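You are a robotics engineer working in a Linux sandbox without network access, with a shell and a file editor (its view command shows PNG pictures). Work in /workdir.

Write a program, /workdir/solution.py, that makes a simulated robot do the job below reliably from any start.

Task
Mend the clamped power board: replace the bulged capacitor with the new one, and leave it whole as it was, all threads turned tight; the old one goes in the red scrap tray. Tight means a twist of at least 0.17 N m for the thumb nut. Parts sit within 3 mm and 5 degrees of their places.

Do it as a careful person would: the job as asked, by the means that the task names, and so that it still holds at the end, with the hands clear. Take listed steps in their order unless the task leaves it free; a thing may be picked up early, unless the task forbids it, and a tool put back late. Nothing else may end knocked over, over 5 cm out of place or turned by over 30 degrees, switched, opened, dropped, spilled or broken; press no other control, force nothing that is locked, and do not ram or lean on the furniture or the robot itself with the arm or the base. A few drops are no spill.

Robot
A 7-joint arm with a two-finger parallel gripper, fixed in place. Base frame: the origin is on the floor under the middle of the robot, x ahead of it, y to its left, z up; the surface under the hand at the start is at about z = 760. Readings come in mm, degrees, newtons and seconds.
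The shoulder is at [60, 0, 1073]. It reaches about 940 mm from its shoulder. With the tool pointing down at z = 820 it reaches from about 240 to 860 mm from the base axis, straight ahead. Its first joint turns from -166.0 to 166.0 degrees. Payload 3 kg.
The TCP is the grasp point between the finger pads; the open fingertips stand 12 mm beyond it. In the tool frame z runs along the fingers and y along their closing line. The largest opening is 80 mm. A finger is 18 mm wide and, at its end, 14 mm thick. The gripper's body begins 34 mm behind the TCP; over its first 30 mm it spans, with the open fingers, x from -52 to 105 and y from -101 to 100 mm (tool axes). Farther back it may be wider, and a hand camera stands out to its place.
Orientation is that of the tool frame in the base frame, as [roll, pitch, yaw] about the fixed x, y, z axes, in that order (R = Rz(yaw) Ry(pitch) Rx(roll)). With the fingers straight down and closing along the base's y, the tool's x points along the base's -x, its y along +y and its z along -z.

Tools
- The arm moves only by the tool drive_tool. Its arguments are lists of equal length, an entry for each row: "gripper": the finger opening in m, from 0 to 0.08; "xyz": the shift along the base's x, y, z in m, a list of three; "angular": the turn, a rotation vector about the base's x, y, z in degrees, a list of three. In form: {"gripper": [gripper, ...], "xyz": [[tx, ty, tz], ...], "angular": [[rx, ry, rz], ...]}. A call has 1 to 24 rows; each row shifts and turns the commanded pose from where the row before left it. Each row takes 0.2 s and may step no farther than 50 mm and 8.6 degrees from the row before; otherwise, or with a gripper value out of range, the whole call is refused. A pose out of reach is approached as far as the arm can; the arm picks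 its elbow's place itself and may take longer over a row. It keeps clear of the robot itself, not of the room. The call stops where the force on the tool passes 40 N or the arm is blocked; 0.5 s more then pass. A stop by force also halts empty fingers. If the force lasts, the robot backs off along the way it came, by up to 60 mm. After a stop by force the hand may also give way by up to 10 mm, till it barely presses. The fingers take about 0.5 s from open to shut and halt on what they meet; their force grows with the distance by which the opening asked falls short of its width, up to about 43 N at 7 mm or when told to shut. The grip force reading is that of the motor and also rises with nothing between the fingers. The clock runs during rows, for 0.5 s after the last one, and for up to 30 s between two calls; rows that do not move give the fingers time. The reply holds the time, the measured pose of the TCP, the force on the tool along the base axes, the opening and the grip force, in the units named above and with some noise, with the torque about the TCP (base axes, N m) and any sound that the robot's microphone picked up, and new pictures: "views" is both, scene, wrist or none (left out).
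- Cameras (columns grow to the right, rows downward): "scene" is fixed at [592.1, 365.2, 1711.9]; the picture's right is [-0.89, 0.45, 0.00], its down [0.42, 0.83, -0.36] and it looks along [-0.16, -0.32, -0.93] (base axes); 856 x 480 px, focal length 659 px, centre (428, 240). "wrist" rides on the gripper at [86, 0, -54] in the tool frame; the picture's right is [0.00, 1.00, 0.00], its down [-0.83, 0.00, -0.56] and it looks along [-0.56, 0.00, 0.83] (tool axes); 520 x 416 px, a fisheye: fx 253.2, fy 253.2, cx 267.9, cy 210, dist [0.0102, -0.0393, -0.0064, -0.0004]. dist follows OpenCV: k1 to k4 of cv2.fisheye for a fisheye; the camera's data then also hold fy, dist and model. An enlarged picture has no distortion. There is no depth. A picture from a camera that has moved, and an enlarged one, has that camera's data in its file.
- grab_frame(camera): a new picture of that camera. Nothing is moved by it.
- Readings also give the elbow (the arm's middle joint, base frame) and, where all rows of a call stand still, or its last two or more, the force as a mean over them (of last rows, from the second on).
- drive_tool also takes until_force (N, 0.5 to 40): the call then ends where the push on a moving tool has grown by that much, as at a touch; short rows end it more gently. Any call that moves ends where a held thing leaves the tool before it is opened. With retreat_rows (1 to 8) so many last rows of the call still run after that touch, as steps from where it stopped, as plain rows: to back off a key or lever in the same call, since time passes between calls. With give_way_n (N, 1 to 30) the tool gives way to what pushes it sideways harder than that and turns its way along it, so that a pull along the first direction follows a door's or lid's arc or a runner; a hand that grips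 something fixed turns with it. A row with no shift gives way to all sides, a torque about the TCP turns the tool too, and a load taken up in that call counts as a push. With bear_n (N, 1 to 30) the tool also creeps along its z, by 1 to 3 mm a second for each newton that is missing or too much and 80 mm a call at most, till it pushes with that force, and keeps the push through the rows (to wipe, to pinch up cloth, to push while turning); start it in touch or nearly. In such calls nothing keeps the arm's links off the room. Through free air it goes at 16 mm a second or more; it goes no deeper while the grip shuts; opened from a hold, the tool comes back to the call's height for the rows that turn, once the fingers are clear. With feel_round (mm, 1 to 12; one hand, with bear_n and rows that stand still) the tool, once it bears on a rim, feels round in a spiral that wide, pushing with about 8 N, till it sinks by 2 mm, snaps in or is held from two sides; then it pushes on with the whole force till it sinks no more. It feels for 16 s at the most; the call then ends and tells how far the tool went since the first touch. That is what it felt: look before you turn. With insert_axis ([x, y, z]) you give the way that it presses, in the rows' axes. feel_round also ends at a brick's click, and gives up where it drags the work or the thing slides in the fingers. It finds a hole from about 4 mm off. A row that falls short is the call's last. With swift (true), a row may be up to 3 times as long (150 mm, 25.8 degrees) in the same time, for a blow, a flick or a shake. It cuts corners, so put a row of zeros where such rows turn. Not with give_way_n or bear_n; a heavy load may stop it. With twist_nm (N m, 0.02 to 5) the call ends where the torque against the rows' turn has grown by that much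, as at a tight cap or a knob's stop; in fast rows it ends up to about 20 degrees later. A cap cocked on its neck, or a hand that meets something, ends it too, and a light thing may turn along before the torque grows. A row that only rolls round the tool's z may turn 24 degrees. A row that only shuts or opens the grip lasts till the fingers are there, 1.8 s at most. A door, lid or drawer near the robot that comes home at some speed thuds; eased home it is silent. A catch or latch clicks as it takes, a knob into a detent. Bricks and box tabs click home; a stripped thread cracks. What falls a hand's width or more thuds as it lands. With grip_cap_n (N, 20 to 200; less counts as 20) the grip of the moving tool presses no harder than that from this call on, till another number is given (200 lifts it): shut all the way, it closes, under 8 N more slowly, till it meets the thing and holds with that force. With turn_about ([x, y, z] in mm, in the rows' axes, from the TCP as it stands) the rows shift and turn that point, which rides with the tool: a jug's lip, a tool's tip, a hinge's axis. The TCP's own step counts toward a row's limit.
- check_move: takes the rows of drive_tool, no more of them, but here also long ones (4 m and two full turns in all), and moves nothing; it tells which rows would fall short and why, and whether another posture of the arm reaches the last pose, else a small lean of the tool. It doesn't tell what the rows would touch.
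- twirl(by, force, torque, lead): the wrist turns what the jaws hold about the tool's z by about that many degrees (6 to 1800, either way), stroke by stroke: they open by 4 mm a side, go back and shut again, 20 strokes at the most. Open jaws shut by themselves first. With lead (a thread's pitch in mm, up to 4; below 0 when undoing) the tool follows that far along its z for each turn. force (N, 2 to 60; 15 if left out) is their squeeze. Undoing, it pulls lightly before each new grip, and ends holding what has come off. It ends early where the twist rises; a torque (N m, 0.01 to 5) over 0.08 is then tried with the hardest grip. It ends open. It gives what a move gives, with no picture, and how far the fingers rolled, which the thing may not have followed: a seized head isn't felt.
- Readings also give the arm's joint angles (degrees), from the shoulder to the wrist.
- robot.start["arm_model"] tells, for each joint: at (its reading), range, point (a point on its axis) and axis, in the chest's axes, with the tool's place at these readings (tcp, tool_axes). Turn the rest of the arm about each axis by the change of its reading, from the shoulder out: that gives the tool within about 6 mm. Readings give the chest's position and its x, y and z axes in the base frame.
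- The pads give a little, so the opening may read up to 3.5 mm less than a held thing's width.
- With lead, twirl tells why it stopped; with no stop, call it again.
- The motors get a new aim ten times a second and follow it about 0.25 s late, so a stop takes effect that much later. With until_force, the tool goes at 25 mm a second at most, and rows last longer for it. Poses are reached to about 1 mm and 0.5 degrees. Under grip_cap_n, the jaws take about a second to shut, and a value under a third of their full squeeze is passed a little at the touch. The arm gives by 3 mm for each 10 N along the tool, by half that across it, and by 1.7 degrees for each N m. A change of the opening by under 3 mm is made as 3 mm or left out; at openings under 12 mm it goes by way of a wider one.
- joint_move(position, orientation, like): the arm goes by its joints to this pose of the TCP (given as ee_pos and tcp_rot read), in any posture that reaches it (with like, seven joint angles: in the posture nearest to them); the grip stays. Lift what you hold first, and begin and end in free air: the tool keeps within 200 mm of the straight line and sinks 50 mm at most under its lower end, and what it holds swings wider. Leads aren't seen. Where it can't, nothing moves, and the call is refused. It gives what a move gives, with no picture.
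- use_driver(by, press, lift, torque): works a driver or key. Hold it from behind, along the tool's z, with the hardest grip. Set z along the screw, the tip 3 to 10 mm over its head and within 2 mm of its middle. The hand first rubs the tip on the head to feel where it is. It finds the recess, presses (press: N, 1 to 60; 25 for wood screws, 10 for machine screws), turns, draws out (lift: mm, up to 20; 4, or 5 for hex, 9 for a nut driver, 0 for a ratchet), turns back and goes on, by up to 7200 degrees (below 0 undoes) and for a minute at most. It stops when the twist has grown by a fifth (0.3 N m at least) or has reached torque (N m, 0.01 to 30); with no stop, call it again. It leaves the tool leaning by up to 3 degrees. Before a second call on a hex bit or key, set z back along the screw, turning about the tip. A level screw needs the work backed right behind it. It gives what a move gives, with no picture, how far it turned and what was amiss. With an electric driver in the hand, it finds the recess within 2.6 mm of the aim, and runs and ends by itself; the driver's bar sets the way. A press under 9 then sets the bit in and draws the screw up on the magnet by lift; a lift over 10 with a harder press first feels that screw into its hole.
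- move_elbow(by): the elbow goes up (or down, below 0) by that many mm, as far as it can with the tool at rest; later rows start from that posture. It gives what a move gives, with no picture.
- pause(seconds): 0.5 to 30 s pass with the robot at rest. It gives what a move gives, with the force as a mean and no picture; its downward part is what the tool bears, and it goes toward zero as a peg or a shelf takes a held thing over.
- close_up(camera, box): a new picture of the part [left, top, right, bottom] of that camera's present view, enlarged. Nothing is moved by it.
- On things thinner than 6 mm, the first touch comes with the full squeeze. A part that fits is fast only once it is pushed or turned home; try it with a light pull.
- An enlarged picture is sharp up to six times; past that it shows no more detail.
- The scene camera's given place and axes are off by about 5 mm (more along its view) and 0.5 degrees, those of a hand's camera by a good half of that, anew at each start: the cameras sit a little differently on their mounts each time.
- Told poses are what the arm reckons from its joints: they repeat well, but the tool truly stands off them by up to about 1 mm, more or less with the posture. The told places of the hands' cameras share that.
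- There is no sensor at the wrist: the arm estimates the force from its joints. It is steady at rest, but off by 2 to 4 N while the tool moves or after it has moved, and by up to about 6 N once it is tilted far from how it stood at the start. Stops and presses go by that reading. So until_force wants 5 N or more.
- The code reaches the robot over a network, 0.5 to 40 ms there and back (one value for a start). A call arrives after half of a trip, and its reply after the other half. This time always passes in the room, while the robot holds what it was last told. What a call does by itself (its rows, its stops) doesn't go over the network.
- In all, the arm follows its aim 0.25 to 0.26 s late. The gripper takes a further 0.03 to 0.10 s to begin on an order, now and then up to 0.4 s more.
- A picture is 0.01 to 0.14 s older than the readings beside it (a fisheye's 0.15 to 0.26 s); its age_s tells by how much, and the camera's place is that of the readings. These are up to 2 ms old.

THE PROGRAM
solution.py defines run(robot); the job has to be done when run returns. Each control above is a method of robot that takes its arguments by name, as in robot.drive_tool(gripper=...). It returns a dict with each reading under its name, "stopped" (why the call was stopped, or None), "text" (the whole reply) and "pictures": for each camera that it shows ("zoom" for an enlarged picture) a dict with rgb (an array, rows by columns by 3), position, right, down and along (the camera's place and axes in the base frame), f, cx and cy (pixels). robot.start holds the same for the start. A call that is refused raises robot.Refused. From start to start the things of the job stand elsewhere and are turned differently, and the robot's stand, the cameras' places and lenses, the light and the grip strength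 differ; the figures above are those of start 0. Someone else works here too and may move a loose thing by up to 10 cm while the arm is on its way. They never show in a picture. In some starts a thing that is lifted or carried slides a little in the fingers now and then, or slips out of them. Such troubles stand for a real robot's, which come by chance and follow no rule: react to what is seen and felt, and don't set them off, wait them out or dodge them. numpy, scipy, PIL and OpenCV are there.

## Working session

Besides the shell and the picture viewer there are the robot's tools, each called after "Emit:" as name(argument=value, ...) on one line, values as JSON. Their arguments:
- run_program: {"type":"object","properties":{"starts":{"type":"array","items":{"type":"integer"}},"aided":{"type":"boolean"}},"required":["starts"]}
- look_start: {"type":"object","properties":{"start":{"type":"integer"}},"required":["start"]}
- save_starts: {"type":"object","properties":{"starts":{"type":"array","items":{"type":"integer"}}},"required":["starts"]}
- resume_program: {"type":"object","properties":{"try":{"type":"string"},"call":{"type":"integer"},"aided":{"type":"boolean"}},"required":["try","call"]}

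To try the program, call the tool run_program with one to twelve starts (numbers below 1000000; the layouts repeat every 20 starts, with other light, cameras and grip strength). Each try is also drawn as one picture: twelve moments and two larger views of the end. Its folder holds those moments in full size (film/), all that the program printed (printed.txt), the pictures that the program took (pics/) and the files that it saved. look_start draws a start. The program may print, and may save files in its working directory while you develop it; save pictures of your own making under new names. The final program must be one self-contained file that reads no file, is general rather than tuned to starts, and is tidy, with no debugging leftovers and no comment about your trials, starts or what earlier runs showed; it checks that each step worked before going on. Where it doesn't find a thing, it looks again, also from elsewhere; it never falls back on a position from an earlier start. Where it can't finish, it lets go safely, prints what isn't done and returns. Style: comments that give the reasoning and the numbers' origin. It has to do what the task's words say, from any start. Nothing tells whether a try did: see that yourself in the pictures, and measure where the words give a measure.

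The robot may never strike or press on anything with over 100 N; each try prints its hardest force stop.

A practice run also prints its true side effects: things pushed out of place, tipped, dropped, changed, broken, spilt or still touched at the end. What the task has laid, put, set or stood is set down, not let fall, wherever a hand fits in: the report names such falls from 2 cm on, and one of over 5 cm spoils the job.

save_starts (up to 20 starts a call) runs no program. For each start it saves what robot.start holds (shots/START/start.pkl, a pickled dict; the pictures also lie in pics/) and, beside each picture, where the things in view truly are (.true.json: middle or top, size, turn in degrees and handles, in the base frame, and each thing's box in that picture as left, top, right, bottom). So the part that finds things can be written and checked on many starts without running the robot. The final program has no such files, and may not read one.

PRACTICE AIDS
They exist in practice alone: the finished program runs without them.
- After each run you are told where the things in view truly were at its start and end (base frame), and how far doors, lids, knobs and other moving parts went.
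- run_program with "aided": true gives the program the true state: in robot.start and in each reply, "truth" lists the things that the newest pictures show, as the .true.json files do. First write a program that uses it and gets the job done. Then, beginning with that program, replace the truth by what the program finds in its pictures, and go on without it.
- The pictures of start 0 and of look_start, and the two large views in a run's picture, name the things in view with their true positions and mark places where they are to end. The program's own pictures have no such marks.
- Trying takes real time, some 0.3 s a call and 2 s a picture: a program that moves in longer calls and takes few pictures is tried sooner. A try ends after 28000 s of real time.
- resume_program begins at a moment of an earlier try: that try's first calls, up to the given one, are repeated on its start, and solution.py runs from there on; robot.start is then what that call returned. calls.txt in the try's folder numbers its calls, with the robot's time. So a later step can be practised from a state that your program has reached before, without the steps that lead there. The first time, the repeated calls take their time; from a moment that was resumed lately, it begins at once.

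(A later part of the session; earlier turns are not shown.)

Emit:
run_program(starts=[2058,2052,2053,2054,2055,2056,2057,2051], aided=true)

```text
start 2058: the program ran to its end; ended at 1812 s after 721 calls; force stops 0; side effects: none; picture: runs/080_start2058/film.png
truly, at the start (base frame, mm): hold-down bar middle [410.0, 240.0, 830.0], turned -45.0 degrees; new capacitor middle [485.0, 66.0, 785.0], turned -59.0 degrees; thumb nut middle [344.0, 307.0, 841.0], turned -45.0 degrees; thumb nut middle [477.0, 174.0, 841.0], turned -45.0 degrees; bulged capacitor middle [410.0, 240.0, 806.0], turned -45.0 degrees; scrap top [265.0, 414.0, 764.0], turned -45.0 degrees; red scrap tray middle [265.0, 414.0, 775.0], turned -45.0 degrees
truly, at the end (base frame, mm): hold-down bar middle [410.0, 240.0, 830.0], turned -45.0 degrees; new capacitor middle [410.0, 241.0, 806.0], turned -45.0 degrees; thumb nut middle [344.0, 307.0, 841.0], turned 154.0 degrees; thumb nut middle [477.0, 174.0, 841.0], turned -83.0 degrees; bulged capacitor middle [254.0, 401.0, 776.0], turned -45.0 degrees; scrap top [265.0, 414.0, 764.0], turned -45.0 degrees; red scrap tray middle [265.0, 414.0, 775.0], turned -45.0 degrees; small parts cabinet middle [506.0, 491.0, 884.0], turned 135.0 degrees
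Trying again: the thumb nut slipped out of the fingers.
Trying again: the bar slipped out of the fingers.
Trying again: the bar slipped out of the fingers.
Trying again: the bar isn't where it was a moment ago.
Trying again: the bar slipped out of the fingers.
Trying again: the bar slipped out of the fingers.
The board is mended.

start 2052: the program ran to its end; ended at 1554 s after 579 calls; force stops 0; side effects: none; picture: runs/080_start2052/film.png
truly, at the start (base frame, mm): hold-down bar middle [481.0, 240.0, 830.0], turned -45.0 degrees; new capacitor middle [686.0, 154.0, 785.0], turned -43.0 degrees; thumb nut middle [414.0, 307.0, 841.0], turned -45.0 degrees; thumb nut middle [547.0, 174.0, 841.0], turned -45.0 degrees; bulged capacitor middle [481.0, 240.0, 806.0], turned -45.0 degrees; scrap top [336.0, 414.0, 764.0], turned -45.0 degrees
truly, at the end (base frame, mm): hold-down bar middle [481.0, 240.0, 830.0], turned -45.0 degrees; new capacitor middle [481.0, 240.0, 806.0], turned -45.0 degrees; thumb nut middle [414.0, 307.0, 841.0], turned 116.0 degrees; thumb nut middle [547.0, 174.0, 841.0], turned -143.0 degrees; bulged capacitor middle [319.0, 399.0, 776.0], turned -45.0 degrees; scrap top [336.0, 414.0, 764.0], turned -45.0 degrees; red scrap tray middle [336.0, 414.0, 775.0], turned -45.0 degrees; small drawer marked SALVAGE middle [502.0, 576.0, 967.0], slid to 0.0 (shut 0.0, open 110.0); small drawer marked CELLS middle [502.0, 576.0, 911.0], slid to 0.0 (shut 0.0, open 110.0); small drawer marked FEET middle [581.0, 496.0, 967.0], slid to 0.0 (shut 0.0, open 110.0); small parts cabinet middle [576.0, 491.0, 884.0], turned 135.0 degrees
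truly, parts that move: small drawer marked FEET slides from 0 (shut) to 110 (open) mm: 0 at the start, 0 to 0 on the way, 0 at the end; small drawer marked SALVAGE slides from 0 (shut) to 110 (open) mm: 0 at the start, 0 to 0 on the way, 0 at the end; small drawer marked CELLS slides from 0 (shut) to 110 (open) mm: 0 at the start, 0 to 0 on the way, 0 at the end
Trying again: the bar slipped out of the fingers.
Trying again: the bar slipped out of the fingers.
Trying again: the bar slipped out of the fingers.
Trying again: the bar slipped out of the fingers.
The board is mended.

start 2053: the program ran to its end; ended at 1412 s after 516 calls; force stops 0; side effects: none; picture: runs/080_start2053/film.png
truly, at the start (base frame, mm): hold-down bar middle [516.0, 64.0, 830.0], turned -45.0 degrees; new capacitor middle [716.0, -56.0, 785.0], turned -66.0 degrees; thumb nut middle [450.0, 130.0, 841.0], turned -45.0 degrees; thumb nut middle [583.0, -3.0, 841.0], turned -45.0 degrees; bulged capacitor middle [516.0, 64.0, 806.0], turned -45.0 degrees; scrap top [371.0, 237.0, 764.0], turned -45.0 degrees; small parts cabinet middle [612.0, 315.0, 884.0], turned 135.0 degrees; red scrap tray middle [371.0, 237.0, 775.0], turned -45.0 degrees; capacitor holder middle [716.0, -56.0, 768.0], turned -66.0 degrees
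truly, at the end (base frame, mm): hold-down bar middle [516.0, 64.0, 830.0], turned -45.0 degrees; new capacitor middle [516.0, 64.0, 806.0], turned -45.0 degrees; thumb nut middle [450.0, 130.0, 841.0], turned -113.0 degrees; thumb nut middle [583.0, -3.0, 841.0], turned 145.0 degrees; bulged capacitor middle [354.0, 223.0, 776.0], turned -45.0 degrees; scrap top [371.0, 237.0, 764.0], turned -45.0 degrees; red scrap tray middle [371.0, 237.0, 775.0], turned -45.0 degrees; small parts cabinet middle [612.0, 315.0, 884.0], turned 135.0 degrees
Trying again: the bar slipped out of the fingers.
Trying again: the bar slipped out of the fingers.
Trying again: the bar isn't where it was a moment ago.
The board is mended.

start 2054: the program ran to its end; ended at 1351 s after 495 calls; force stops 0; side effects: none; picture: runs/080_start2054/film.png
truly, at the start (base frame, mm): hold-down bar middle [410.0, -170.0, 830.0], turned -90.0 degrees; new capacitor middle [433.0, -356.0, 785.0], turned -103.0 degrees; thumb nut middle [410.0, -76.0, 841.0], turned -90.0 degrees; thumb nut middle [410.0, -264.0, 841.0], turned -90.0 degrees; bulged capacitor middle [410.0, -170.0, 806.0], turned -90.0 degrees; scrap top [430.0, 55.0, 764.0], turned -90.0 degrees; capacitor holder middle [433.0, -356.0, 768.0], turned -103.0 degrees
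truly, at the end (base frame, mm): hold-down bar middle [410.0, -170.0, 830.0], turned -90.0 degrees; new capacitor middle [410.0, -170.0, 806.0], turned -90.0 degrees; thumb nut middle [410.0, -76.0, 841.0], turned -127.0 degrees; thumb nut middle [410.0, -264.0, 841.0], turned -25.0 degrees; bulged capacitor middle [410.0, 58.0, 776.0], turned -90.0 degrees; scrap top [430.0, 55.0, 764.0], turned -90.0 degrees; red scrap tray middle [430.0, 55.0, 775.0], turned -90.0 degrees; small parts cabinet middle [655.0, -60.0, 884.0], turned 90.0 degrees
Trying again: the bar slipped out of the fingers.
Trying again: the bar slipped out of the fingers.
The board is mended.

start 2055: the program ran to its end; ended at 3759 s after 1708 calls; force stops 0; side effects: rc nut0 on the floor; picture: runs/080_start2055/film.png
truly, at the start (base frame, mm): hold-down bar middle [552.0, 240.0, 830.0], turned -45.0 degrees; new capacitor middle [767.0, 145.0, 785.0], turned -32.0 degrees; thumb nut middle [485.0, 307.0, 841.0], turned -45.0 degrees; thumb nut middle [618.0, 174.0, 841.0], turned -45.0 degrees; bulged capacitor middle [552.0, 240.0, 806.0], turned -45.0 degrees; scrap top [407.0, 414.0, 764.0], turned -45.0 degrees
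truly, at the end (base frame, mm): hold-down bar middle [552.0, 240.0, 830.0], turned -45.0 degrees; new capacitor middle [552.0, 240.0, 806.0], turned -45.0 degrees; thumb nut middle [618.0, 174.0, 841.0], turned -144.0 degrees; bulged capacitor middle [393.0, 397.0, 776.0], turned -45.0 degrees; scrap top [407.0, 414.0, 764.0], turned -45.0 degrees; capacitor holder middle [767.0, 146.0, 768.0], turned -32.0 degrees; small drawer marked RESISTORS middle [731.0, 417.0, 967.0], slid to 0.0 (shut 0.0, open 110.0); small drawer marked FEET middle [652.0, 497.0, 967.0], slid to 0.0 (shut 0.0, open 110.0); small parts cabinet middle [647.0, 491.0, 884.0], turned 135.0 degrees
truly, parts that move: small drawer marked RESISTORS slides from 0 (shut) to 110 (open) mm: 0 at the start, 0 to 0 on the way, 0 at the end; small drawer marked FEET slides from 0 (shut) to 110 (open) mm: 0 at the start, 0 to 0 on the way, 0 at the end; small drawer marked SALVAGE slides from 0 (shut) to 110 (open) mm: 0 at the start, 0 to 0 on the way, 0 at the end
Trying again: the bar slipped out of the fingers.
Trying again: the bar slipped out of the fingers.
Trying again: there was no room for the fingers at the bar.
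Trying again: the thumb nut isn't to be found.
Trying again: the thumb nut isn't to be found.
Stopped: the thumb nut isn't to be found. Not done: tighten the second nut; see that the bulged capacitor is still in the tray.

start 2056: the program ran to its end; ended at 1492 s after 550 calls; force stops 0; side effects: none; picture: runs/080_start2056/film.png
truly, at the start (base frame, mm): hold-down bar middle [622.0, 170.0, 830.0], turned -45.0 degrees; new capacitor middle [857.0, 50.0, 785.0], turned -38.0 degrees; thumb nut middle [556.0, 236.0, 841.0], turned -45.0 degrees; thumb nut middle [689.0, 103.0, 841.0], turned -45.0 degrees; bulged capacitor middle [622.0, 170.0, 806.0], turned -45.0 degrees; scrap top [477.0, 343.0, 764.0], turned -45.0 degrees; red scrap tray middle [477.0, 343.0, 775.0], turned -45.0 degrees; small drawer marked RESISTORS middle [802.0, 347.0, 967.0], slid to 0.0 (shut 0.0, open 110.0); small parts cabinet middle [718.0, 421.0, 884.0], turned 135.0 degrees
truly, at the end (base frame, mm): hold-down bar middle [623.0, 170.0, 830.0], turned -45.0 degrees; new capacitor middle [622.0, 170.0, 806.0], turned -45.0 degrees; thumb nut middle [556.0, 236.0, 841.0], turned 99.0 degrees; thumb nut middle [689.0, 103.0, 841.0], turned 9.0 degrees; bulged capacitor middle [462.0, 329.0, 776.0], turned -45.0 degrees; scrap top [478.0, 343.0, 764.0], turned -45.0 degrees; red scrap tray middle [478.0, 343.0, 775.0], turned -45.0 degrees; small parts cabinet middle [718.0, 421.0, 884.0], turned 135.0 degrees; small drawer marked RESISTORS middle [802.0, 347.0, 967.0], slid to 0.0 (shut 0.0, open 110.0)
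truly, parts that move: small drawer marked RESISTORS slides from 0 (shut) to 110 (open) mm: 0 at the start, 0 to 0 on the way, 0 at the end
Trying again: the bar slipped out of the fingers.
Trying again: the bar isn't where it was a moment ago.
Trying again: the bar slipped out of the fingers.
The board is mended.

start 2057: the program ran to its end; ended at 797 s after 330 calls; force stops 0; side effects: none; picture: runs/080_start2057/film.png
truly, at the start (base frame, mm): hold-down bar middle [220.0, 560.0, 830.0], turned 0.0 degrees; new capacitor middle [414.0, 483.0, 785.0], turned 5.0 degrees; thumb nut middle [126.0, 560.0, 841.0], turned 0.0 degrees; thumb nut middle [314.0, 560.0, 841.0], turned 0.0 degrees; bulged capacitor middle [220.0, 560.0, 806.0], turned 0.0 degrees; scrap top [-5.0, 580.0, 764.0], turned 0.0 degrees; small drawer marked FEET middle [110.0, 812.0, 967.0], slid to 0.0 (shut 0.0, open 110.0); red scrap tray middle [-5.0, 580.0, 775.0], turned 0.0 degrees; small drawer marked SALVAGE middle [-2.0, 812.0, 967.0], slid to 0.0 (shut 0.0, open 110.0); small drawer marked RESISTORS middle [222.0, 812.0, 967.0], slid to 0.0 (shut 0.0, open 110.0); small drawer marked CELLS middle [-2.0, 812.0, 911.0], slid to 0.0 (shut 0.0, open 110.0); small parts cabinet middle [110.0, 805.0, 884.0], turned 180.0 degrees; capacitor holder middle [414.0, 483.0, 768.0], turned 5.0 degrees
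truly, at the end (base frame, mm): hold-down bar middle [221.0, 559.0, 830.0], turned 0.0 degrees; new capacitor middle [414.0, 483.0, 785.0], turned 5.0 degrees; thumb nut middle [200.0, 464.0, 767.0], turned 166.0 degrees; thumb nut middle [420.0, 569.0, 767.0], turned -46.0 degrees; bulged capacitor middle [220.0, 560.0, 806.0], turned 0.0 degrees; scrap top [-5.0, 580.0, 764.0], turned 0.0 degrees; small drawer marked RESISTORS middle [222.0, 812.0, 967.0], slid to 0.0 (shut 0.0, open 110.0); small drawer marked FEET middle [110.0, 812.0, 967.0], slid to 0.0 (shut 0.0, open 110.0); capacitor holder middle [414.0, 483.0, 768.0], turned 5.0 degrees; small parts cabinet middle [110.0, 805.0, 884.0], turned 180.0 degrees; red scrap tray middle [-5.0, 580.0, 775.0], turned 0.0 degrees; small drawer marked SALVAGE middle [-2.0, 812.0, 967.0], slid to 0.0 (shut 0.0, open 110.0); small drawer marked CELLS middle [-2.0, 812.0, 911.0], slid to 0.0 (shut 0.0, open 110.0)
truly, parts that move: small drawer marked FEET slides from 0 (shut) to 110 (open) mm: 0 at the start, 0 to 0 on the way, 0 at the end; small drawer marked SALVAGE slides from 0 (shut) to 110 (open) mm: 0 at the start, 0 to 0 on the way, 0 at the end; small drawer marked RESISTORS slides from 0 (shut) to 110 (open) mm: 0 at the start, 0 to 0 on the way, 0 at the end; small drawer marked CELLS slides from 0 (shut) to 110 (open) mm: 0 at the start, 0 to 0 on the way, 0 at the end
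Trying again: the bar slipped out of the fingers.
Trying again: the bar isn't where it was a moment ago.
Trying again: the fingers landed on something at the bar.
Trying again: the bar isn't where it was a moment ago.
Trying again: the fingers landed on something at the bar.
Trying again: the bar isn't where it was a moment ago.
Trying again: the fingers landed on something at the bar.
Trying again: the bar isn't where it was a moment ago.
Trying again: the fingers landed on something at the bar.
Trying again: the fingers landed on something at the bar.
Trying again: the bar isn't where it was a moment ago.
Stopped: the fingers landed on something at the bar. Not done: lift off the bar; put the bulged capacitor in the tray; fit the new capacitor; put the bar back; tighten the first nut; tighten the second nut; see that the bulged capacitor is still in the tray.

start 2051: the program ran to its end; ended at 1921 s after 956 calls; force stops 2, the hardest at 40 N; side effects: none; picture: runs/080_start2051/film.png
truly, at the start (base frame, mm): hold-down bar middle [410.0, -220.0, 830.0], turned -90.0 degrees; new capacitor middle [369.0, -445.0, 785.0], turned -67.0 degrees; thumb nut middle [410.0, -126.0, 841.0], turned -90.0 degrees; thumb nut middle [410.0, -314.0, 841.0], turned -90.0 degrees; bulged capacitor middle [410.0, -220.0, 806.0], turned -90.0 degrees; scrap top [430.0, 5.0, 764.0], turned -90.0 degrees; capacitor holder middle [369.0, -445.0, 768.0], turned -67.0 degrees; small drawer marked FEET middle [662.0, -110.0, 967.0], slid to 0.0 (shut 0.0, open 110.0); small parts cabinet middle [655.0, -110.0, 884.0], turned 90.0 degrees; red scrap tray middle [430.0, 5.0, 775.0], turned -90.0 degrees; small drawer marked SALVAGE middle [662.0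, 2.0, 967.0], slid to 0.0 (shut 0.0, open 110.0)
truly, at the end (base frame, mm): hold-down bar middle [410.0, -220.0, 830.0], turned -90.0 degrees; new capacitor middle [410.0, -220.0, 806.0], turned -90.0 degrees; thumb nut middle [315.0, -220.0, 767.0], turned -91.0 degrees; thumb nut middle [315.0, -280.0, 771.0], turned 0.0 degrees; bulged capacitor middle [400.0, 4.0, 776.0], turned -90.0 degrees; scrap top [430.0, 5.0, 764.0], turned -90.0 degrees; capacitor holder middle [368.0, -446.0, 768.0], turned -67.0 degrees; small drawer marked FEET middle [662.0, -110.0, 967.0], slid to 0.0 (shut 0.0, open 110.0); red scrap tray middle [430.0, 5.0, 775.0], turned -90.0 degrees; small parts cabinet middle [655.0, -110.0, 884.0], turned 90.0 degrees; small drawer marked SALVAGE middle [662.0, 2.0, 967.0], slid to 0.0 (shut 0.0, open 110.0)
truly, parts that move: small drawer marked FEET slides from 0 (shut) to 110 (open) mm: 0 at the start, 0 to 0 on the way, 0 at the end; small drawer marked SALVAGE slides from 0 (shut) to 110 (open) mm: 0 at the start, 0 to 0 on the way, 0 at the end
Trying again: the bar slipped out of the fingers.
Trying again: the bar slipped out of the fingers.
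Trying again: the arm was stopped (stopped in row 1: the force on the tool passed its limit at 40 N (the readings are from after the stop); the commanded pose is now the measured one).
Trying again: the thumb nut slipped out of the fingers.
Stopped: the thumb nut doesn't get to its place. Not done: tighten the first nut; tighten the second nut; see that the bulged capacitor is still in the tray.
```

```bash
cd /workdir && f(){ grep -E "TROUBLE|INJECT|>> |TRUTH (hold|thumb)|PUSH|==== " runs/$1/log.txt | cut -c1-150; }; echo 2057; f 080_start2057 | sed -n '/INJECT/,$p' | head -30; grep -n "INJECT" -A40 runs/080_start2057/log.txt | grep -E "FIT|grab|close" | cut -c1-200 | head -12
```

```text
2057
```

```bash
cd /workdir && f(){ grep -E "TROUBLE|INJECT|>> |TRUTH (hold|thumb)|PUSH|==== |push_out" runs/$1/log.txt | cut -c1-150; }; echo 2055; f 080_start2055 | awk '/INJECT/{n++} n>=2' | grep -v recognise | head -36; echo; grep -E ">> park thumb" runs/080_start2055/log.txt
```

```text
2055
INJECT drop bar (-5.0 0.2 116.2|179.8 r0.1 p0.2) w 0.0
!!! TROUBLE the bar slipped out of the fingers
      TRUTH hold-down bar(25 -91 4|7 t0)
      TRUTH thumb nut(-14 -116 7|-167 t0)
    >> find bar (26.6 -90.2 8.1|7.1 r-0.0 p-0.0) mid [ 26.61 -90.19   4.14] cpu 86.6
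    >> tip_over False cpu 0.0
367 t962 go<travel<push_out<take<fetch<lay_bar (24.3 -72.3 112.0|-82.7 r-0.6 p-0.1) F [0.0, -0.6, 0.5] w 0.0 24.2 q7 -33.9 E+5 g323  
368 t965 shift<feel_to<travel<push_out<take<fetch<lay_b (25.3 -72.2 49.2|-82.9 r-0.6 p-0.1) F [0.0, -0.2, 1.1] w 0.0 24.7 q7 -35.1 E+7 g314  
369 t967 go<settle<push_out<take<fetch<lay_bar (23.6 -72.3 50.5|-82.9 r0.1 p-0.2) F [1.1, -1.1, 0.3] w 0.0 24.9 q7 -33.9 E+7 g315  
370 t968 go<settle<push_out<take<fetch<lay_bar (24.4 -71.6 50.4|-82.9 r0.1 p-0.2) F [1.1, -1.3, 0.8] w 0.0 24.9 q7 -33.9 E+8 g315  
371 t972 shift<feel_to<push_out<take<fetch<lay_bar (24.7 -71.3 13.9|-82.9 r0.1 p-0.2) F [0.4, 0.2, 1.6] w 0.0 24.8 q7 -35.8 E+10 g313  
372 t973 shift<push_out<take<fetch<lay_bar (24.6 -71.3 14.9|-82.9 r0.1 p-0.2) F [0.3, 0.1, 1.2] w 0.0 24.3 q7 -35.8 E+10 g313  
373 t976 shift<push_out<take<fetch<lay_bar (29.8 -114.7 14.8|-82.9 r0.1 p-0.1) F [1.6, -1.1, 1.3] w 0.0 24.7 q7 -38.8 E+10 g354 {'heard': 'thud'} 
      TRUTH hold-down bar(30 -130 4|7 t0)
      TRUTH thumb nut(-48 -517 -752|-120 t3)
374 t977 shift<push_out<take<fetch<lay_bar (29.9 -113.2 20.1|-82.9 r0.1 p-0.2) F [1.2, -2.0, -0.1] w 0.0 24.6 q7 -38.5 E+10 g353  
      TRUTH thumb nut(-50 -517 -753|-119 t0)
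!!! TROUBLE there was no room for the fingers at the bar
    >> find bar (31.2 -129.9 8.1|6.6 r-0.1 p-0.0) mid [  31.22 -129.91    4.15] cpu 12.7
    >> tip_over False cpu 0.0
      TRUTH hold-down bar(30 -130 27|7 t0)
    >> take bar fitting w13.0 tool [5.  0.  6.5] [0. 0. 0.] cpu 5.1
      TRUTH hold-down bar(29 -131 104|7 t0)
      TRUTH hold-down bar(0 0 104|0 t0)
    >> check_hold off nominal 1.1 mm 0.3 deg cpu 0.2
      TRUTH hold-down bar(-0 -1 100|0 t0)
    >> check_hold off nominal 1.3 mm 0.3 deg cpu 0.2
      TRUTH hold-down bar(-0 -1 91|0 t0)
    >> find bar (0.8 -0.0 74.3|0.1 r0.1 p0.1) mid [ 0.81 -0.03 70.32] cpu 0.5
==== STEP thumb nut screw_on after call 423
    >> find thumb nut (202.1 -9.7 14.1|-90.0 r0.1 p-0.2) mid [202.11  -9.71   7.1 ] cpu 0.4
    >> tip_over False cpu 0.0
      TRUTH thumb nut(202 -9 7|-45 t0)
      TRUTH thumb nut(202 -9 29|-45 t0)
    >> take thumb nut fitting w24.0 tool [0.  0.  0.5] [ 0.  0. 30.] cpu 5.6
      TRUTH thumb nut(202 -9 107|-45 t0)

    >> park thumb nut(200.0 -10.0 14.0|45.0 r0.0 p0.0) cpu 3.1
    >> park thumb nut(-20.0 -100.0 14.0|-90.0 r0.0 p0.0) cpu 3.9
```

```bash
cd /workdir && f(){ grep -E "TROUBLE|INJECT|>> |PUSH|==== |push_out" runs/$1/log.txt | cut -c1-170; }; echo 2051; f 080_start2051 | awk '/STEP thumb nut screw_on/{n++} n>=1' | head -50; sed -n '/def is_on_stud/,/the other parts/p' src/h_job.py
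```

```text
2051
==== STEP thumb nut screw_on after call 346
    >> find thumb nut (199.7 39.2 14.0|-90.0 r0.2 p0.1) mid [199.7   39.24   7.  ] cpu 0.3
    >> tip_over False cpu 0.0
!!! TROUBLE the arm was stopped (stopped in row 1: the force on the tool passed its limit at 40 N (the readings are from after the stop); the commanded pose is now the me
    >> recognise thumb nut at (199.6 39.1 13.9|-90.0 r0.0 p0.0) -> None cpu 3.5
    >> recognise thumb nut at (6.0 -74.0 13.9|90.0 r0.0 p0.0) -> (-0.3 -64.6 10.9|tilt 90 z->178.3 x->-2.5) cpu 10.3
    >> find thumb nut (13.7 -65.0 12.0|tilt 90 z->-1.7 x->-1.7) mid [  6.71 -64.78  11.95] cpu 15.2
    >> tip_over False cpu 0.2
    >> take thumb nut moving w14.0 tool [-4.83 -1.29 -7.  ] [ 75.73 -58.11 -58.11] cpu 8.8
    >> park thumb nut(67.0 -95.0 12.0|tilt 90 z->0.2 x->2.0) cpu 3.3
    >> find thumb nut (53.2 -95.0 11.9|tilt 90 z->-179.6 x->-179.6) mid [ 60.16 -94.93  11.93] cpu 0.4
    >> tip_over False cpu 0.3
    >> take thumb nut moving w14.0 tool [-5.  0. -7.] [-69.28 -69.28  69.28] cpu 6.5
    >> park thumb nut(53.0 -95.0 12.0|tilt 90 z->179.7 x->179.3) cpu 3.5
    >> find thumb nut (53.2 -94.4 11.9|tilt 90 z->179.9 x->179.9) mid [ 60.23 -94.46  11.94] cpu 0.3
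    >> tip_over False cpu 0.3
    >> take thumb nut moving w14.0 tool [-5.  0. -7.] [-69.28 -69.28  69.28] cpu 5.5
    >> park thumb nut(53.0 -95.0 12.0|tilt 90 z->180.0 x->179.4) cpu 3.6
    >> find thumb nut (53.2 -95.0 12.0|tilt 90 z->179.9 x->179.9) mid [ 60.19 -95.02  11.94] cpu 0.4
    >> tip_over False cpu 0.3
    >> take thumb nut moving w14.0 tool [-5.  0. -7.] [-69.28 -69.28  69.28] cpu 5.6
    >> park thumb nut(53.0 -95.0 12.0|tilt 90 z->179.7 x->179.5) cpu 2.9
    >> find thumb nut (53.3 -93.8 11.9|tilt 90 z->179.7 x->179.7) mid [ 60.3  -93.84  11.94] cpu 0.3
    >> tip_over False cpu 0.3
    >> take thumb nut moving w14.0 tool [-5.  0. -7.] [-69.28 -69.28  69.28] cpu 5.3
    >> park thumb nut(53.0 -95.0 12.0|tilt 90 z->-179.8 x->176.5) cpu 2.7
    >> find thumb nut (52.1 -94.8 11.9|tilt 90 z->180.0 x->180.0) mid [ 59.08 -94.79  11.94] cpu 0.2
    >> tip_over False cpu 0.2
    >> take thumb nut moving w14.0 tool [-5.  0. -7.] [-69.28 -69.28  69.28] cpu 4.6
    >> park thumb nut(53.0 -95.0 12.0|tilt 90 z->-179.8 x->179.8) cpu 3.6
    >> find thumb nut (54.1 -94.5 11.9|tilt 90 z->-179.9 x->-179.9) mid [ 61.06 -94.44  11.94] cpu 0.3
    >> tip_over False cpu 0.2
    >> take thumb nut moving w14.0 tool [-5.  0. -7.] [-69.28 -69.28  69.28] cpu 4.6
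    >> park thumb nut(53.0 -95.0 12.0|tilt 90 z->-179.7 x->-180.0) cpu 2.5
    >> find thumb nut (52.7 -95.8 11.9|tilt 90 z->-179.9 x->-179.9) mid [ 59.73 -95.79  11.94] cpu 0.2
    >> tip_over False cpu 0.2
    >> take thumb nut moving w14.0 tool [-5.  0. -7.] [-69.28 -69.28  69.28] cpu 5.4
    >> park thumb nut(53.0 -95.0 12.0|tilt 90 z->179.8 x->178.0) cpu 2.7
    >> find thumb nut (53.5 -94.4 12.0|tilt 90 z->179.8 x->179.8) mid [ 60.54 -94.42  11.94] cpu 0.2
    >> tip_over False cpu 0.2
    >> take thumb nut moving w14.0 tool [-5.  0. -7.] [-69.28 -69.28  69.28] cpu 4.1
    >> park thumb nut(53.0 -95.0 12.0|tilt 90 z->179.9 x->179.5) cpu 2.2
    >> find thumb nut (53.6 -94.2 11.9|tilt 90 z->179.9 x->179.9) mid [ 60.63 -94.26  11.94] cpu 0.2
    >> tip_over False cpu 0.2
    >> take thumb nut moving w14.0 tool [-5.  0. -7.] [-69.28 -69.28  69.28] cpu 4.0
    >> park thumb nut(53.0 -95.0 12.0|tilt 90 z->180.0 x->179.7) cpu 2.3
    >> find thumb nut (53.3 -95.0 11.9|tilt 90 z->179.9 x->179.9) mid [ 60.28 -94.98  11.94] cpu 0.2
    >> tip_over False cpu 0.2
    >> take thumb nut moving w14.0 tool [-5.  0. -7.] [-69.28 -69.28  69.28] cpu 3.9
    >> park thumb nut(53.0 -95.0 12.0|tilt 90 z->-180.0 x->179.4) cpu 2.3
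    def is_on_stud(nut):
        x, y, rise = nut.pose.p - nut.home.p
        return np.hypot(x, y) < 2.5 and -2 < rise < THREAD_LENGTH + 2 and nut.pose.tilt < 10

    def is_down(self, nut):
        """At the height where it bears on the bar; one picture tells that to within 1 mm."""
        return self.is_on_stud(nut) and nut.pose.p[2] < nut.home.p[2] + 1.8

    def is_tight(self, nut):
        return nut in self.tightened and self.is_down(nut)

    def centre_on(self, nut):
        """Sets the hand on the stud's axis, with the fingertips just clear of the bar."""
        self.arm.settle(hand_at([*nut.home.p[:2], nut.pose.p[2] + 0.5], heading_of(self.arm.pose)))

    def turn_nut(self, nut, sign, torque):
        """Gives the nut up to two and a half turns; the thread is M6, with a pitch of 1 mm.
        Gives why the turning ended and how far the fingers rolled."""
        arm = self.arm
        # The tool drifts and leans a little in the strokes, so it is set anew each time.
        self.centre_on(nut)
        why, rolled = arm.twirl(by=900 * sign, force=25, torque=torque, lead=1.0 * sign)
        nut.pose = upright([*nut.home.p[:2], nut.pose.p[2] - sign * rolled / 360], nut.home.yaw)
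        if "come off" not in why:
            arm.grip(NUT_WIDTH + 14)
            fit = self.measure(nut_shape, nut.pose, (2, 2, 4, 0, 0, 0), 6)
            nut.pose = fit.pose
            if fit.share < 0.4 or not self.is_on_stud(nut):
                raise Trouble("the nut doesn't show on its stud")
        return why, rolled

    def reach_for_stud(self, nut):
        self.arm.opening, nut.mounted = NUT_WIDTH + 14, False
        self.travel([(0.05 * abs(turn), hand_at(nut.pose.p + UP * 16, nut.home.yaw + turn)) for turn in (0, 30, -30)])

    def unscrew(self, nut):
        arm = self.arm
        self.reach_for_stud(nut)
        for count in range(1, 9):
            if "come off" in self.turn_nut(nut, -1, 0.6)[0]:
                break
            if 2.5 * count > THREAD_LENGTH and nut.pose.p[2] > nut.home.p[2] + THREAD_LENGTH - 1:
                # The strokes may not feel that it is off. At the thread's end a light pull tells.
                self.centre_on(nut)
                break
        else:
            raise Trouble("the nut doesn't come off")
        nut.pose = upright(arm.pose.p - UP * 0.5, heading_of(arm.pose))
        nut.hold = Hold(nut.pose.inverse() * arm.pose, NUT_WIDTH, 0, "fitting")
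        self.lift(nut, pull=15.0)

    def turn_over(self, nut):
        """Turns over a nut that sits on its stud upside down. Up there it can be taken with a lean of
        60 degrees. With a lean of 30 the other way it is then stood on its edge, and tipped on from there."""
        tools = [Pose(nut.middle, turned("yz", (-60, spin)) @ OVER) for spin in range(0, 360, 15)]
        self.take(nut, [Hold(tool * Pose((0, 0, nut.depth - TIP)), NUT_WIDTH, 0, "moving") for tool in tools])
        self.set_down(nut, self.spots_for(nut, like=Pose(R=turned("y", 30) @ OVER) * nut.in_hand))
        toward = bearing(nut.pose.R[:, 2])
        self.find(nut)
        self.tip_over(nut, toward)

    def screw_on(self, nut):
        if self.is_on_stud(nut):
            self.reach_for_stud(nut)
            for _ in range(8):
                was_down = self.is_down(nut)
                # 0.17 N m is asked for; the pads begin to slip at about 0.35.
                why, rolled = self.turn_nut(nut, 1, 0.26)
                if "torque asked" in why and rolled < 30 and self.is_down(nut):
                    self.tightened.append(nut)
                    return
                if was_down and rolled > 800 and not why:
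                    # Upside down, a nut slides over the thread and spins on the bar.
                    return self.turn_over(nut)
            raise Trouble("the nut doesn't get tight")
        if self.fetch(nut):
            top, yaw = nut.home.p + UP * THREAD_LENGTH, nut.home.yaw - heading_of(nut.hold.tool)
            seats = [(0.05 * abs(turn), upright(top, yaw + turn)) for turn in (0, 30, -30)]
            seat = self.travel(self.seats_for(nut, seats, lambda tool: tool.shifted(UP * 25)))[2]
            self.lower_into(nut, seat, STUD_TOP + NUT_HEIGHT - NUT_TOP - THREAD_LENGTH)
            self.release(nut)

    # ------------------------------------------------------------ the other parts
```

```bash
cd /workdir && ls runs/080_start2057 | head -5; ls -d runs/08*; n=$(grep -n "passed its limit" runs/080_start2051/log.txt | head -1 | cut -d: -f1); sed -n "$((n-14)),$((n+5))p" runs/080_start2051/log.txt | cut -c1-210; grep -n "passed its limit" runs/080_start2051/log.txt | cut -c1-200;  grep -n "TROUBLE" runs/080_start2051/log.txt | cut -c1-120
```

```text
calls.txt
f0008.jpg
f0009.jpg
f0013.jpg
f0017.jpg
runs/080_start2051
runs/080_start2052
runs/080_start2053
runs/080_start2054
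runs/080_start2055
runs/080_start2056
runs/080_start2057
runs/080_start2058
      FIT  socket_shape [251] (-0.1 -0.1 29.9|0.0 r0.0 p0.0) d [ 0.07 -0.04 -0.07] hand [  0.53   1.07 -81.3 ] 1.00 {'holes': 1.0, 'ring': 1.0}
252 close_up look_at<refit<check_hold<lower_into<plug_in
      FIT  keyed_cap_shape [252] (0.6 -0.7 121.6|0.3 r0.5 p-0.6) d [-1.51 -1.39 -1.27] hand [-0.14  1.53 10.41] 0.79 {'disc': 1.0, 'foot': 0.96, 'rim': 0.43, 'side': 0.78}
      FIT  keyed_cap_shape [252] (0.6 -0.7 121.6|0.3 r0.5 p-0.6) d [-1.51 -1.39 -1.27] hand [-0.14  1.53 10.41] 0.79 {'disc': 1.0, 'foot': 0.96, 'rim': 0.43, 'side': 0.78}
    >> check_hold off nominal 1.6 mm 0.7 deg cpu 4.3
253 t723 go<lower_into<plug_in (0.0 1.7 72.7|-180.0 r0.5 p-0.2) F [-0.3, -0.6, -0.2] w 24.1 44.6 q7 54.0 E+11 g235  
      TRUTH new capacitor(1 2 62|-1 t0)
254 t724 steady<check_hold<lower_into<plug_in (0.0 1.4 72.8|179.9 r0.6 p-0.2) F [-0.4, -0.5, -0.2] w 24.1 45.8 q7 54.0 E+11 g235  
      TRUTH new capacitor(1 1 63|-1 t0)
255 close_up look_at<refit<check_hold<lower_into<plug_in
      FIT  keyed_cap_shape [255] (-0.2 0.4 83.2|-0.1 r-0.1 p-0.1) d [ 0.49  0.43 -0.06] hand [ 0.29  1.03 10.36] 0.82 {'disc': 1.0, 'foot': 0.92, 'rim': 0.57, 'side': 0.78}
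    >> check_hold off nominal 1.1 mm 0.6 deg cpu 0.1
256 t726 go<settle<lower_into<plug_in (0.3 0.9 63.3|179.9 r0.6 p-0.7) F [-0.6, -1.3, -0.5] w 24.1 44.8 q7 51.8 E+13 g232  
      TRUTH new capacitor(1 1 53|-1 t0)
257 t728 shift<feel_to<lower_into<plug_in (-0.5 1.2 55.7|-180.0 r0.5 p-0.7) F [-0.8, -1.1, 0.2] w 24.1 44.7 q7 50.9 E+13 g230 {'heard': 'snap'} stopped in row 8: the force on the tool passed its limit at 40 N (
      TRUTH new capacitor(-0 1 46|-1 t0)
258 t729 grip<release<plug_in (-0.5 1.2 55.7|-180.0 r0.5 p-0.7) F [-0.8, -1.2, -0.6] w 28.1 0.0 q7 50.9 E+13 g230  
      TRUTH new capacitor(-0 1 46|0 t0)
259 t730 grip<release<plug_in (-0.5 1.2 55.7|-180.0 r0.5 p-0.7) F [-0.7, -1.2, -0.6] w 34.0 0.0 q7 50.9 E+13 g230  
260 t732 shift<release<plug_in (-0.3 1.3 85.2|-180.0 r0.5 p-0.7) F [0.3, -0.4, -2.0] w 34.0 0.1 q7 54.4 E+7 g237  
322:257 t728 shift<feel_to<lower_into<plug_in (-0.5 1.2 55.7|-180.0 r0.5 p-0.7) F [-0.8, -1.1, 0.2] w 24.1 44.7 q7 50.9 E+13 g230 {'heard': 'snap'} stopped in row 8: the force on the tool passed its l
456:365 t895 grip<lift<take<fetch<screw_on (199.2 39.6 13.9|149.8 r-0.0 p0.1) F [0.3, -0.7, -0.5] w 21.4 45.2 q7 57.0 E+50 g173  stopped in row 1: the force on the tool passed its limit at 40 N (the r
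458:!!! TROUBLE the arm was stopped (stopped in row 1: the force on the tool passed its limit at 40 N (the readings are from after the stop); the commanded pose is now the measured one)
164:!!! TROUBLE the bar slipped out of the fingers
367:!!! TROUBLE the bar slipped out of the fingers
458:!!! TROUBLE the arm was stopped (stopped in row 1: the force on the tool passed its limit at 40 N (the readings are 
948:!!! TROUBLE the thumb nut slipped out of the fingers
1192:!!! TROUBLE the thumb nut doesn't get to its place
```

```bash
cd /workdir && grep -a -E "TROUBLE|INJECT|>> |TRUTH (hold)|FIT" runs/080_start2057/log.txt | cut -c1-200 | sed -n '/STEP bar/,$p;/take bar/,$p' | head -30
```

```text
(no output)
```

```bash
cd /workdir && sed -n '446,468p' runs/080_start2051/log.txt | cut -c1-260; echo; ls runs/080_start2057 | grep -v "^[fv]0" ; wc runs/080_start2057/log.txt; sed -n '/def free_space/,$p' src/e_bench.py >/dev/null; sed -n '940,952p' runs/080_start2051/log.txt | cut -c1-200
```

```text
    >> find thumb nut (199.7 39.2 14.0|-90.0 r0.2 p0.1) mid [199.7   39.24   7.  ] cpu 0.3
    >> tip_over False cpu 0.0
358 t883 go<travel<take<fetch<screw_on (199.5 38.8 111.8|150.0 r-0.1 p0.1) F [0.3, -1.3, -0.7] w 39.8 0.0 q7 61.2 E+47 g193  
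359 t887 shift<feel_to<travel<take<fetch<screw_on (199.5 39.3 47.0|150.3 r-0.0 p0.1) F [-0.5, -0.9, -1.5] w 39.8 0.0 q7 58.2 E+48 g175  
360 t888 steady<look_at<refit<take<fetch<screw_on (199.5 39.3 47.0|150.3 r-0.1 p0.1) F [-0.4, -0.9, -1.3] w 32.8 0.0 q7 58.2 E+48 g175  
361 close_up look_at<refit<take<fetch<screw_on
      FIT  nut_shape [361] (199.6 39.1 13.9|-90.0 r0.2 p0.0) d [-0.13  0.09 -0.11] hand [ -0.09   0.18 -33.15] 1.00 {'foot': 1.0, 'hole': 1.0, 'rim': 1.0, 'side': 1.0}
362 t889 go<settle<take<fetch<screw_on (199.5 38.4 42.6|149.8 r-0.1 p0.1) F [-0.1, -0.4, -1.2] w 32.8 0.0 q7 58.3 E+48 g176  
363 t890 go<settle<take<fetch<screw_on (199.5 39.5 42.6|149.8 r-0.1 p0.1) F [-0.3, -1.1, -1.2] w 32.8 0.1 q7 58.4 E+48 g174  
364 t894 shift<feel_to<take<fetch<screw_on (199.3 39.6 13.5|149.8 r-0.0 p0.1) F [-1.0, 0.4, -1.1] w 32.8 0.1 q7 57.0 E+49 g172  
365 t895 grip<lift<take<fetch<screw_on (199.2 39.6 13.9|149.8 r-0.0 p0.1) F [0.3, -0.7, -0.5] w 21.4 45.2 q7 57.0 E+50 g173  stopped in row 1: the force on the tool passed its limit at 40 N (the readings are from after the stop); the c
      TRUTH thumb nut(200 39 7|-53 t1)
!!! TROUBLE the arm was stopped (stopped in row 1: the force on the tool passed its limit at 40 N (the readings are from after the stop); the commanded pose is now the measured one)
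366 t898 shift<rise_to<stand_clear (199.1 39.8 330.4|149.8 r-0.0 p0.1) F [-1.2, 0.3, -1.0] w 21.6 45.0 q7 71.5 E+9 g347  
      TRUTH thumb nut(200 40 323|-53 t1)
367 t901 by_joints<unwind<stand_clear (0.2 -30.0 329.6|-90.0 r0.1 p-0.1) F [0.5, -2.4, -1.2] w 21.6 45.1 q7 -34.6 E+1 g392  
      TRUTH thumb nut(-0 -30 323|67 t1)
369 t904 go<travel<view_from<face<is_still_at<find (199.2 38.4 112.3|-90.0 r-0.3 p0.1) F [-0.1, -1.2, 0.0] w 59.6 0.1 q7 -50.5 E+12 g205 {'heard': 'thud'} 
      TRUTH thumb nut(7 -64 11|89 t90)
370 t905 steady<look_at<is_still_at<find (199.0 39.4 111.7|-90.0 r-0.1 p0.1) F [0.1, -0.8, 0.0] w 59.6 0.1 q7 -50.4 E+11 g205  
371 close_up look_at<is_still_at<find
      FIT  nut_shape [371] (199.6 39.1 14.0|-90.0 r0.2 p0.0) d [0. 0. 0.] hand [  0.45   0.74 -97.76] 0.00 {'foot': 0.0, 'hole': 0.0, 'rim': 0.0, 'side': 0.0}
373 t906 go<travel<view_from<face<recognise<find (200.0 38.3 112.0|-90.0 r-0.1 p0.1) F [1.1, -0.8, -0.3] w 59.6 0.0 q7 -50.6 E+12 g206  

calls.txt
film
film.png
log.txt
pics
printed.txt
solution.py
wood.png
  399  6665 44407 runs/080_start2057/log.txt
754 close_up look_at<refit<take<fetch<screw_on
      FIT  nut_shape [754] (53.2 -95.6 11.8|tilt 90 z->-179.9 x->179.8) d [-0.05 -0.07 -0.13] hand [  0.42  -6.3  -37.47] 0.83 {'foot': 1.0, 'rim': 0.83, 'side': 0.5}
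755 t1548 go<settle<take<fetch<screw_on (60.5 -95.3 45.4|-90.1 r0.1 p-0.1) F [-0.3, -0.1, -0.3] w 22.7 0.1 q7 -25.5 E-41 g340  
756 t1550 go<settle<take<fetch<screw_on (60.5 -95.2 44.3|-89.6 r0.1 p-0.1) F [0.5, -0.2, 0.3] w 22.7 0.0 q7 -25.5 E-41 g340  
757 t1551 go<settle<take<fetch<screw_on (59.6 -96.3 45.4|-90.1 r0.1 p0.4) F [0.9, -0.5, -0.1] w 22.7 0.1 q7 -25.9 E-41 g342  
758 t1555 shift<feel_to<take<fetch<screw_on (59.6 -95.7 16.9|-90.1 r0.1 p0.4) F [-0.3, -1.0, -0.1] w 22.7 0.1 q7 -8.7 E-64 g349  
759 t1556 grip<lift<take<fetch<screw_on (59.3 -96.1 16.8|-90.0 r0.1 p0.4) F [-0.3, -0.4, 0.0] w 13.7 45.3 q7 -8.7 E-64 g350  
760 t1558 shift<lift<take<fetch<screw_on (59.6 -96.3 39.0|-90.0 r0.1 p0.4) F [-0.8, -0.9, -1.2] w 0.0 35.2 q7 -15.9 E-63 g347  stopped in row 8: the held thing left the tool; the commanded pose is now
!!! TROUBLE the thumb nut slipped out of the fingers
761 t1561 shift<rise_to<stand_clear (59.6 -96.5 329.2|-90.0 r-0.0 p0.3) F [-0.7, -0.4, -0.3] w 0.0 34.1 q7 -73.4 E+174 g405  
762 t1566 by_joints<unwind<stand_clear (0.4 -30.0 329.9|-90.2 r-0.0 p0.0) F [0.0, -1.3, -1.2] w 0.0 35.2 q7 -34.6 E-0 g392  
764 t1569 go<travel<view_from<face<recognise<find (59.1 -95.7 112.5|-90.1 r-0.0 p0.0) F [0.3, -0.1, -0.8] w 60.1 0.1 q7 -46.3 E-5 g329  
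765 t1570 steady<look_at<recognise<find (59.0 -95.6 112.6|-90.1 r0.1 p-0.0) F [0.2, -0.1, -0.9] w 60.1 0.1 q7 -46.2 E-5 g329  
```

```bash
cd /workdir && grep -c . runs/080_start2057/log.txt; n=$(grep -n "TROUBLE" runs/080_start2057/log.txt | head -1 | cut -d: -f1); sed -n "$((n-10)),$((n+72))p" runs/080_start2057/log.txt | grep -v "steady<\|close_up\|grab_frame\|go<settle" | cut -c1-185
```

```text
399
136 t488 go<travel<take<take_off (4.8 0.9 112.5|-0.1 r0.1 p-0.1) F [0.3, -0.5, 0.4] w 40.3 0.0 q7 -101.2 E-21 g260  
140 t495 shift<feel_to<take<take_off (4.5 -0.3 80.6|-0.1 r-0.4 p0.1) F [-0.4, -0.6, 0.8] w 22.4 0.1 q7 -101.0 E-19 g253  
141 t496 grip<lift<take<take_off (4.5 0.1 80.7|-0.1 r-0.3 p0.0) F [-0.4, 1.4, 0.8] w 11.9 40.0 q7 -101.0 E-19 g253  
      TRUTH hold-down bar(-0 0 70|0 t0)
142 t498 shift<lift<take<take_off (4.8 0.3 103.0|-0.1 r-0.4 p0.1) F [-0.2, -0.7, -1.4] w 0.0 28.6 q7 -101.4 E-19 g256  stopped in row 8: the held thing left the tool; the commanded pose
      TRUTH hold-down bar(1 1 70|0 t0)
!!! TROUBLE the bar slipped out of the fingers
143 t501 shift<rise_to<stand_clear (5.4 0.4 330.4|-0.1 r-0.4 p0.1) F [0.5, -0.6, -1.2] w 0.0 28.4 q7 -105.2 E-7 g380  
144 t504 by_joints<unwind<stand_clear (-0.2 -30.3 329.9|-90.1 r0.2 p0.1) F [0.3, 0.6, -0.3] w 0.0 28.2 q7 -16.6 E-0 g401  
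146 t506 go<travel<view_from<face<recognise<find (0.3 0.9 111.8|-90.1 r-0.3 p0.0) F [-0.2, -0.9, -0.1] w 60.1 0.1 q7 -10.2 E-24 g260  
150 t521 go<travel<view_from<recognise<find (-5.0 -1.9 122.1|20.3 r-0.1 p-0.2) F [0.3, -0.4, -0.4] w 60.1 0.0 q7 -111.9 E-58 g267  
151 t522 keep_elbow_up<travel<view_from<recognise<find (-4.9 -1.8 122.1|20.1 r-0.0 p-0.1) F [0.6, -0.3, -0.7] w 60.1 0.1 q7 -117.8 E-32 g266  
155 t529 go<travel<view_from<recognise<find (-4.8 -1.8 122.5|-170.1 r-0.0 p0.2) F [0.8, -0.3, -0.5] w 60.1 0.1 q7 61.2 E+15 g262  
      FIT  bar_shape [148, 153, 157] (0.6 -6.2 67.6|tilt 90 z->-90.0 x->0.0) d [-4.36 -0.04 -0.04] hand [ -4.33   5.24 -55.01] 0.64 {'end': 0.92, 'side': 0.52}
    >> recognise bar at (0.3 0.2 37.9|0.0 r0.0 p0.0) -> (0.6 -6.2 67.6|tilt 90 z->-90.0 x->0.0) cpu 22.2
    >> find bar (0.6 -6.2 67.6|tilt 90 z->-90.0 x->0.0) mid [ 0.63 -2.16 67.59] cpu 22.2
159 t545 go<travel<take<take_off (-24.0 -2.7 111.3|179.6 r0.4 p-0.2) F [0.8, -1.3, -0.6] w 40.3 0.0 q7 71.5 E+20 g259  
160 t546 shift<feel_to<travel<take<take_off (-24.0 -2.7 107.3|179.7 r0.4 p-0.3) F [0.4, -1.2, 0.1] w 40.3 0.1 q7 71.2 E+20 g258  
      FIT  bar_shape [162] (0.7 -1.1 67.6|tilt 90 z->-89.8 x->0.2) d [-2.96  2.05  0.04] hand [-24.85  -1.85 -39.67] 0.60 {'end': 0.71, 'side': 0.55}
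      FIT  bar_shape [162] (0.6 -1.1 67.8|tilt 90 z->-89.9 x->0.1) d [-3.02  2.04  0.25] hand [-24.78  -1.85 -39.47] 0.60 {'end': 0.71, 'side': 0.55}
!!! TROUBLE the bar isn't where it was a moment ago
165 t550 shift<rise_to<stand_clear (-24.0 -3.2 329.2|179.7 r0.2 p-0.3) F [-0.5, -1.2, -0.6] w 17.2 0.1 q7 75.8 E+3 g382  
166 t553 by_joints<unwind<stand_clear (-0.1 -30.3 329.8|-90.3 r-0.3 p-0.1) F [-0.5, -0.3, 0.0] w 17.2 0.1 q7 -16.8 E+0 g400  
168 t555 go<travel<view_from<face<is_still_at<find (0.7 -1.4 142.8|-89.9 r0.2 p-0.0) F [-0.6, -1.1, -0.6] w 60.1 0.0 q7 -17.5 E+7 g270  
      FIT  bar_shape [170] (0.8 -6.3 67.9|tilt 90 z->-89.8 x->0.2) d [ 0.17 -0.18  0.29] hand [  4.84   0.07 -75.  ] 0.66 {'end': 1.0, 'side': 0.52}
    >> find bar (0.8 -6.3 67.9|tilt 90 z->-89.8 x->0.2) mid [ 0.78 -2.34 67.88] cpu 0.3
172 t563 go<travel<take<take_off (26.3 -2.8 112.2|-180.0 r-0.1 p-0.2) F [-0.5, -0.6, -0.5] w 40.3 0.1 q7 62.3 E+36 g255  
173 t564 shift<feel_to<travel<take<take_off (26.4 -2.9 106.6|-179.8 r-0.0 p-0.2) F [-0.4, -0.4, -0.2] w 40.3 0.0 q7 61.9 E+36 g254  
      FIT  bar_shape [175] (0.6 -6.1 67.9|tilt 90 z->-90.0 x->-0.0) d [-0.18  3.2  -0.03] hand [ 25.62   3.15 -38.82] 0.45 {'end': 0.39, 'side': 0.47}
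      FIT  bar_shape [175] (0.7 -5.9 67.9|tilt 90 z->-90.0 x->0.0) d [-0.14  3.46 -0.02] hand [ 25.57   2.88 -38.81] 0.45 {'end': 0.39, 'side': 0.47}
181 t573 shift<feel_to<take<take_off (26.1 -2.0 86.6|-179.8 r-0.0 p-0.1) F [1.3, -0.7, 1.5] w 17.2 0.1 q7 61.3 E+38 g248  stopped in row 12: the force on the tool changed by as much as 
182 t574 shift<feel_to<take<take_off (26.0 -1.7 86.5|-179.7 r-0.4 p-0.1) F [0.9, -0.6, 1.2] w 17.2 0.0 q7 61.1 E+37 g249  stopped in row 4: the force on the tool changed by as much as w
      TRUTH hold-down bar(1 1 70|0 t2)
183 t575 shift<feel_to<take<take_off (26.4 -1.7 86.6|-179.7 r0.1 p-0.3) F [0.9, -0.4, 1.5] w 17.2 0.1 q7 61.2 E+37 g247  stopped in row 4: the force on the tool changed by as much as wa
      TRUTH hold-down bar(1 1 70|0 t1)
!!! TROUBLE the fingers landed on something at the bar
184 t578 shift<rise_to<stand_clear (26.3 -2.6 329.7|-179.7 r0.1 p-0.3) F [-0.8, -0.5, -1.1] w 17.2 0.1 q7 69.3 E+9 g380  
185 t580 by_joints<unwind<stand_clear (0.1 -29.8 330.1|-89.9 r-0.2 p0.1) F [-0.5, -0.6, -0.8] w 17.2 0.0 q7 -17.1 E-0 g400  
187 t582 go<travel<view_from<face<is_still_at<find (1.2 -2.3 142.9|-90.0 r0.1 p-0.1) F [-0.7, -1.3, 0.2] w 60.4 0.1 q7 -20.0 E+17 g268  
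      FIT  bar_shape [189] (0.8 -6.4 68.0|tilt 90 z->-89.9 x->0.1) d [ 0.02 -0.06  0.09] hand [  3.97  -0.27 -74.91] 0.67 {'end': 1.0, 'side': 0.53}
    >> find bar (0.8 -6.4 68.0|tilt 90 z->-89.9 x->0.1) mid [ 0.81 -2.41 67.98] cpu 0.3
191 t590 go<travel<take<take_off (-34.6 -2.2 113.2|0.3 r0.1 p-14.9) F [0.0, -0.7, -0.4] w 40.3 0.0 q7 -81.4 E+7 g263  
192 t592 shift<feel_to<travel<take<take_off (-34.6 -2.2 108.0|0.1 r0.1 p-14.8) F [0.3, -0.5, -0.2] w 40.3 0.1 q7 -80.9 E+7 g262  
      FIT  bar_shape [194] (-0.7 -6.1 68.0|tilt 90 z->-90.1 x->-0.1) d [-0.01  3.27 -0.  ] hand [ 22.61  -4.04 -47.34] 0.41 {'end': 0.25, 'side': 0.48}
      FIT  bar_shape [194] (-1.0 -6.1 68.0|tilt 90 z->-90.0 x->-0.0) d [-0.36  3.32  0.03] hand [ 22.28  -3.99 -47.22] 0.41 {'end': 0.25, 'side': 0.48}
!!! TROUBLE the bar isn't where it was a moment ago
197 t596 shift<rise_to<stand_clear (-34.3 -3.2 330.0|-0.0 r0.1 p-14.8) F [-0.3, 0.0, -2.0] w 17.2 0.0 q7 -91.1 E-0 g379  
198 t598 by_joints<unwind<stand_clear (-0.2 -29.8 330.1|-90.1 r0.1 p0.1) F [-0.4, 0.0, -0.4] w 17.2 0.1 q7 -16.7 E-0 g401  
200 t600 go<travel<view_from<face<is_still_at<find (1.1 -2.0 143.6|-90.0 r0.2 p0.1) F [-0.2, 0.8, -0.7] w 60.1 0.1 q7 -15.6 E-3 g271  
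      FIT  bar_shape [202] (0.6 -6.3 67.9|tilt 90 z->-89.9 x->0.1) d [-0.17  0.09 -0.04] hand [  4.14  -0.38 -75.24] 0.67 {'end': 1.0, 'side': 0.53}
    >> find bar (0.6 -6.3 67.9|tilt 90 z->-89.9 x->0.1) mid [ 0.64 -2.32 67.94] cpu 0.4
204 t608 go<travel<take<take_off (27.8 -2.0 113.4|180.0 r-0.3 p-15.6) F [-0.9, -1.3, 0.5] w 40.3 0.0 q7 52.4 E+8 g250  
```

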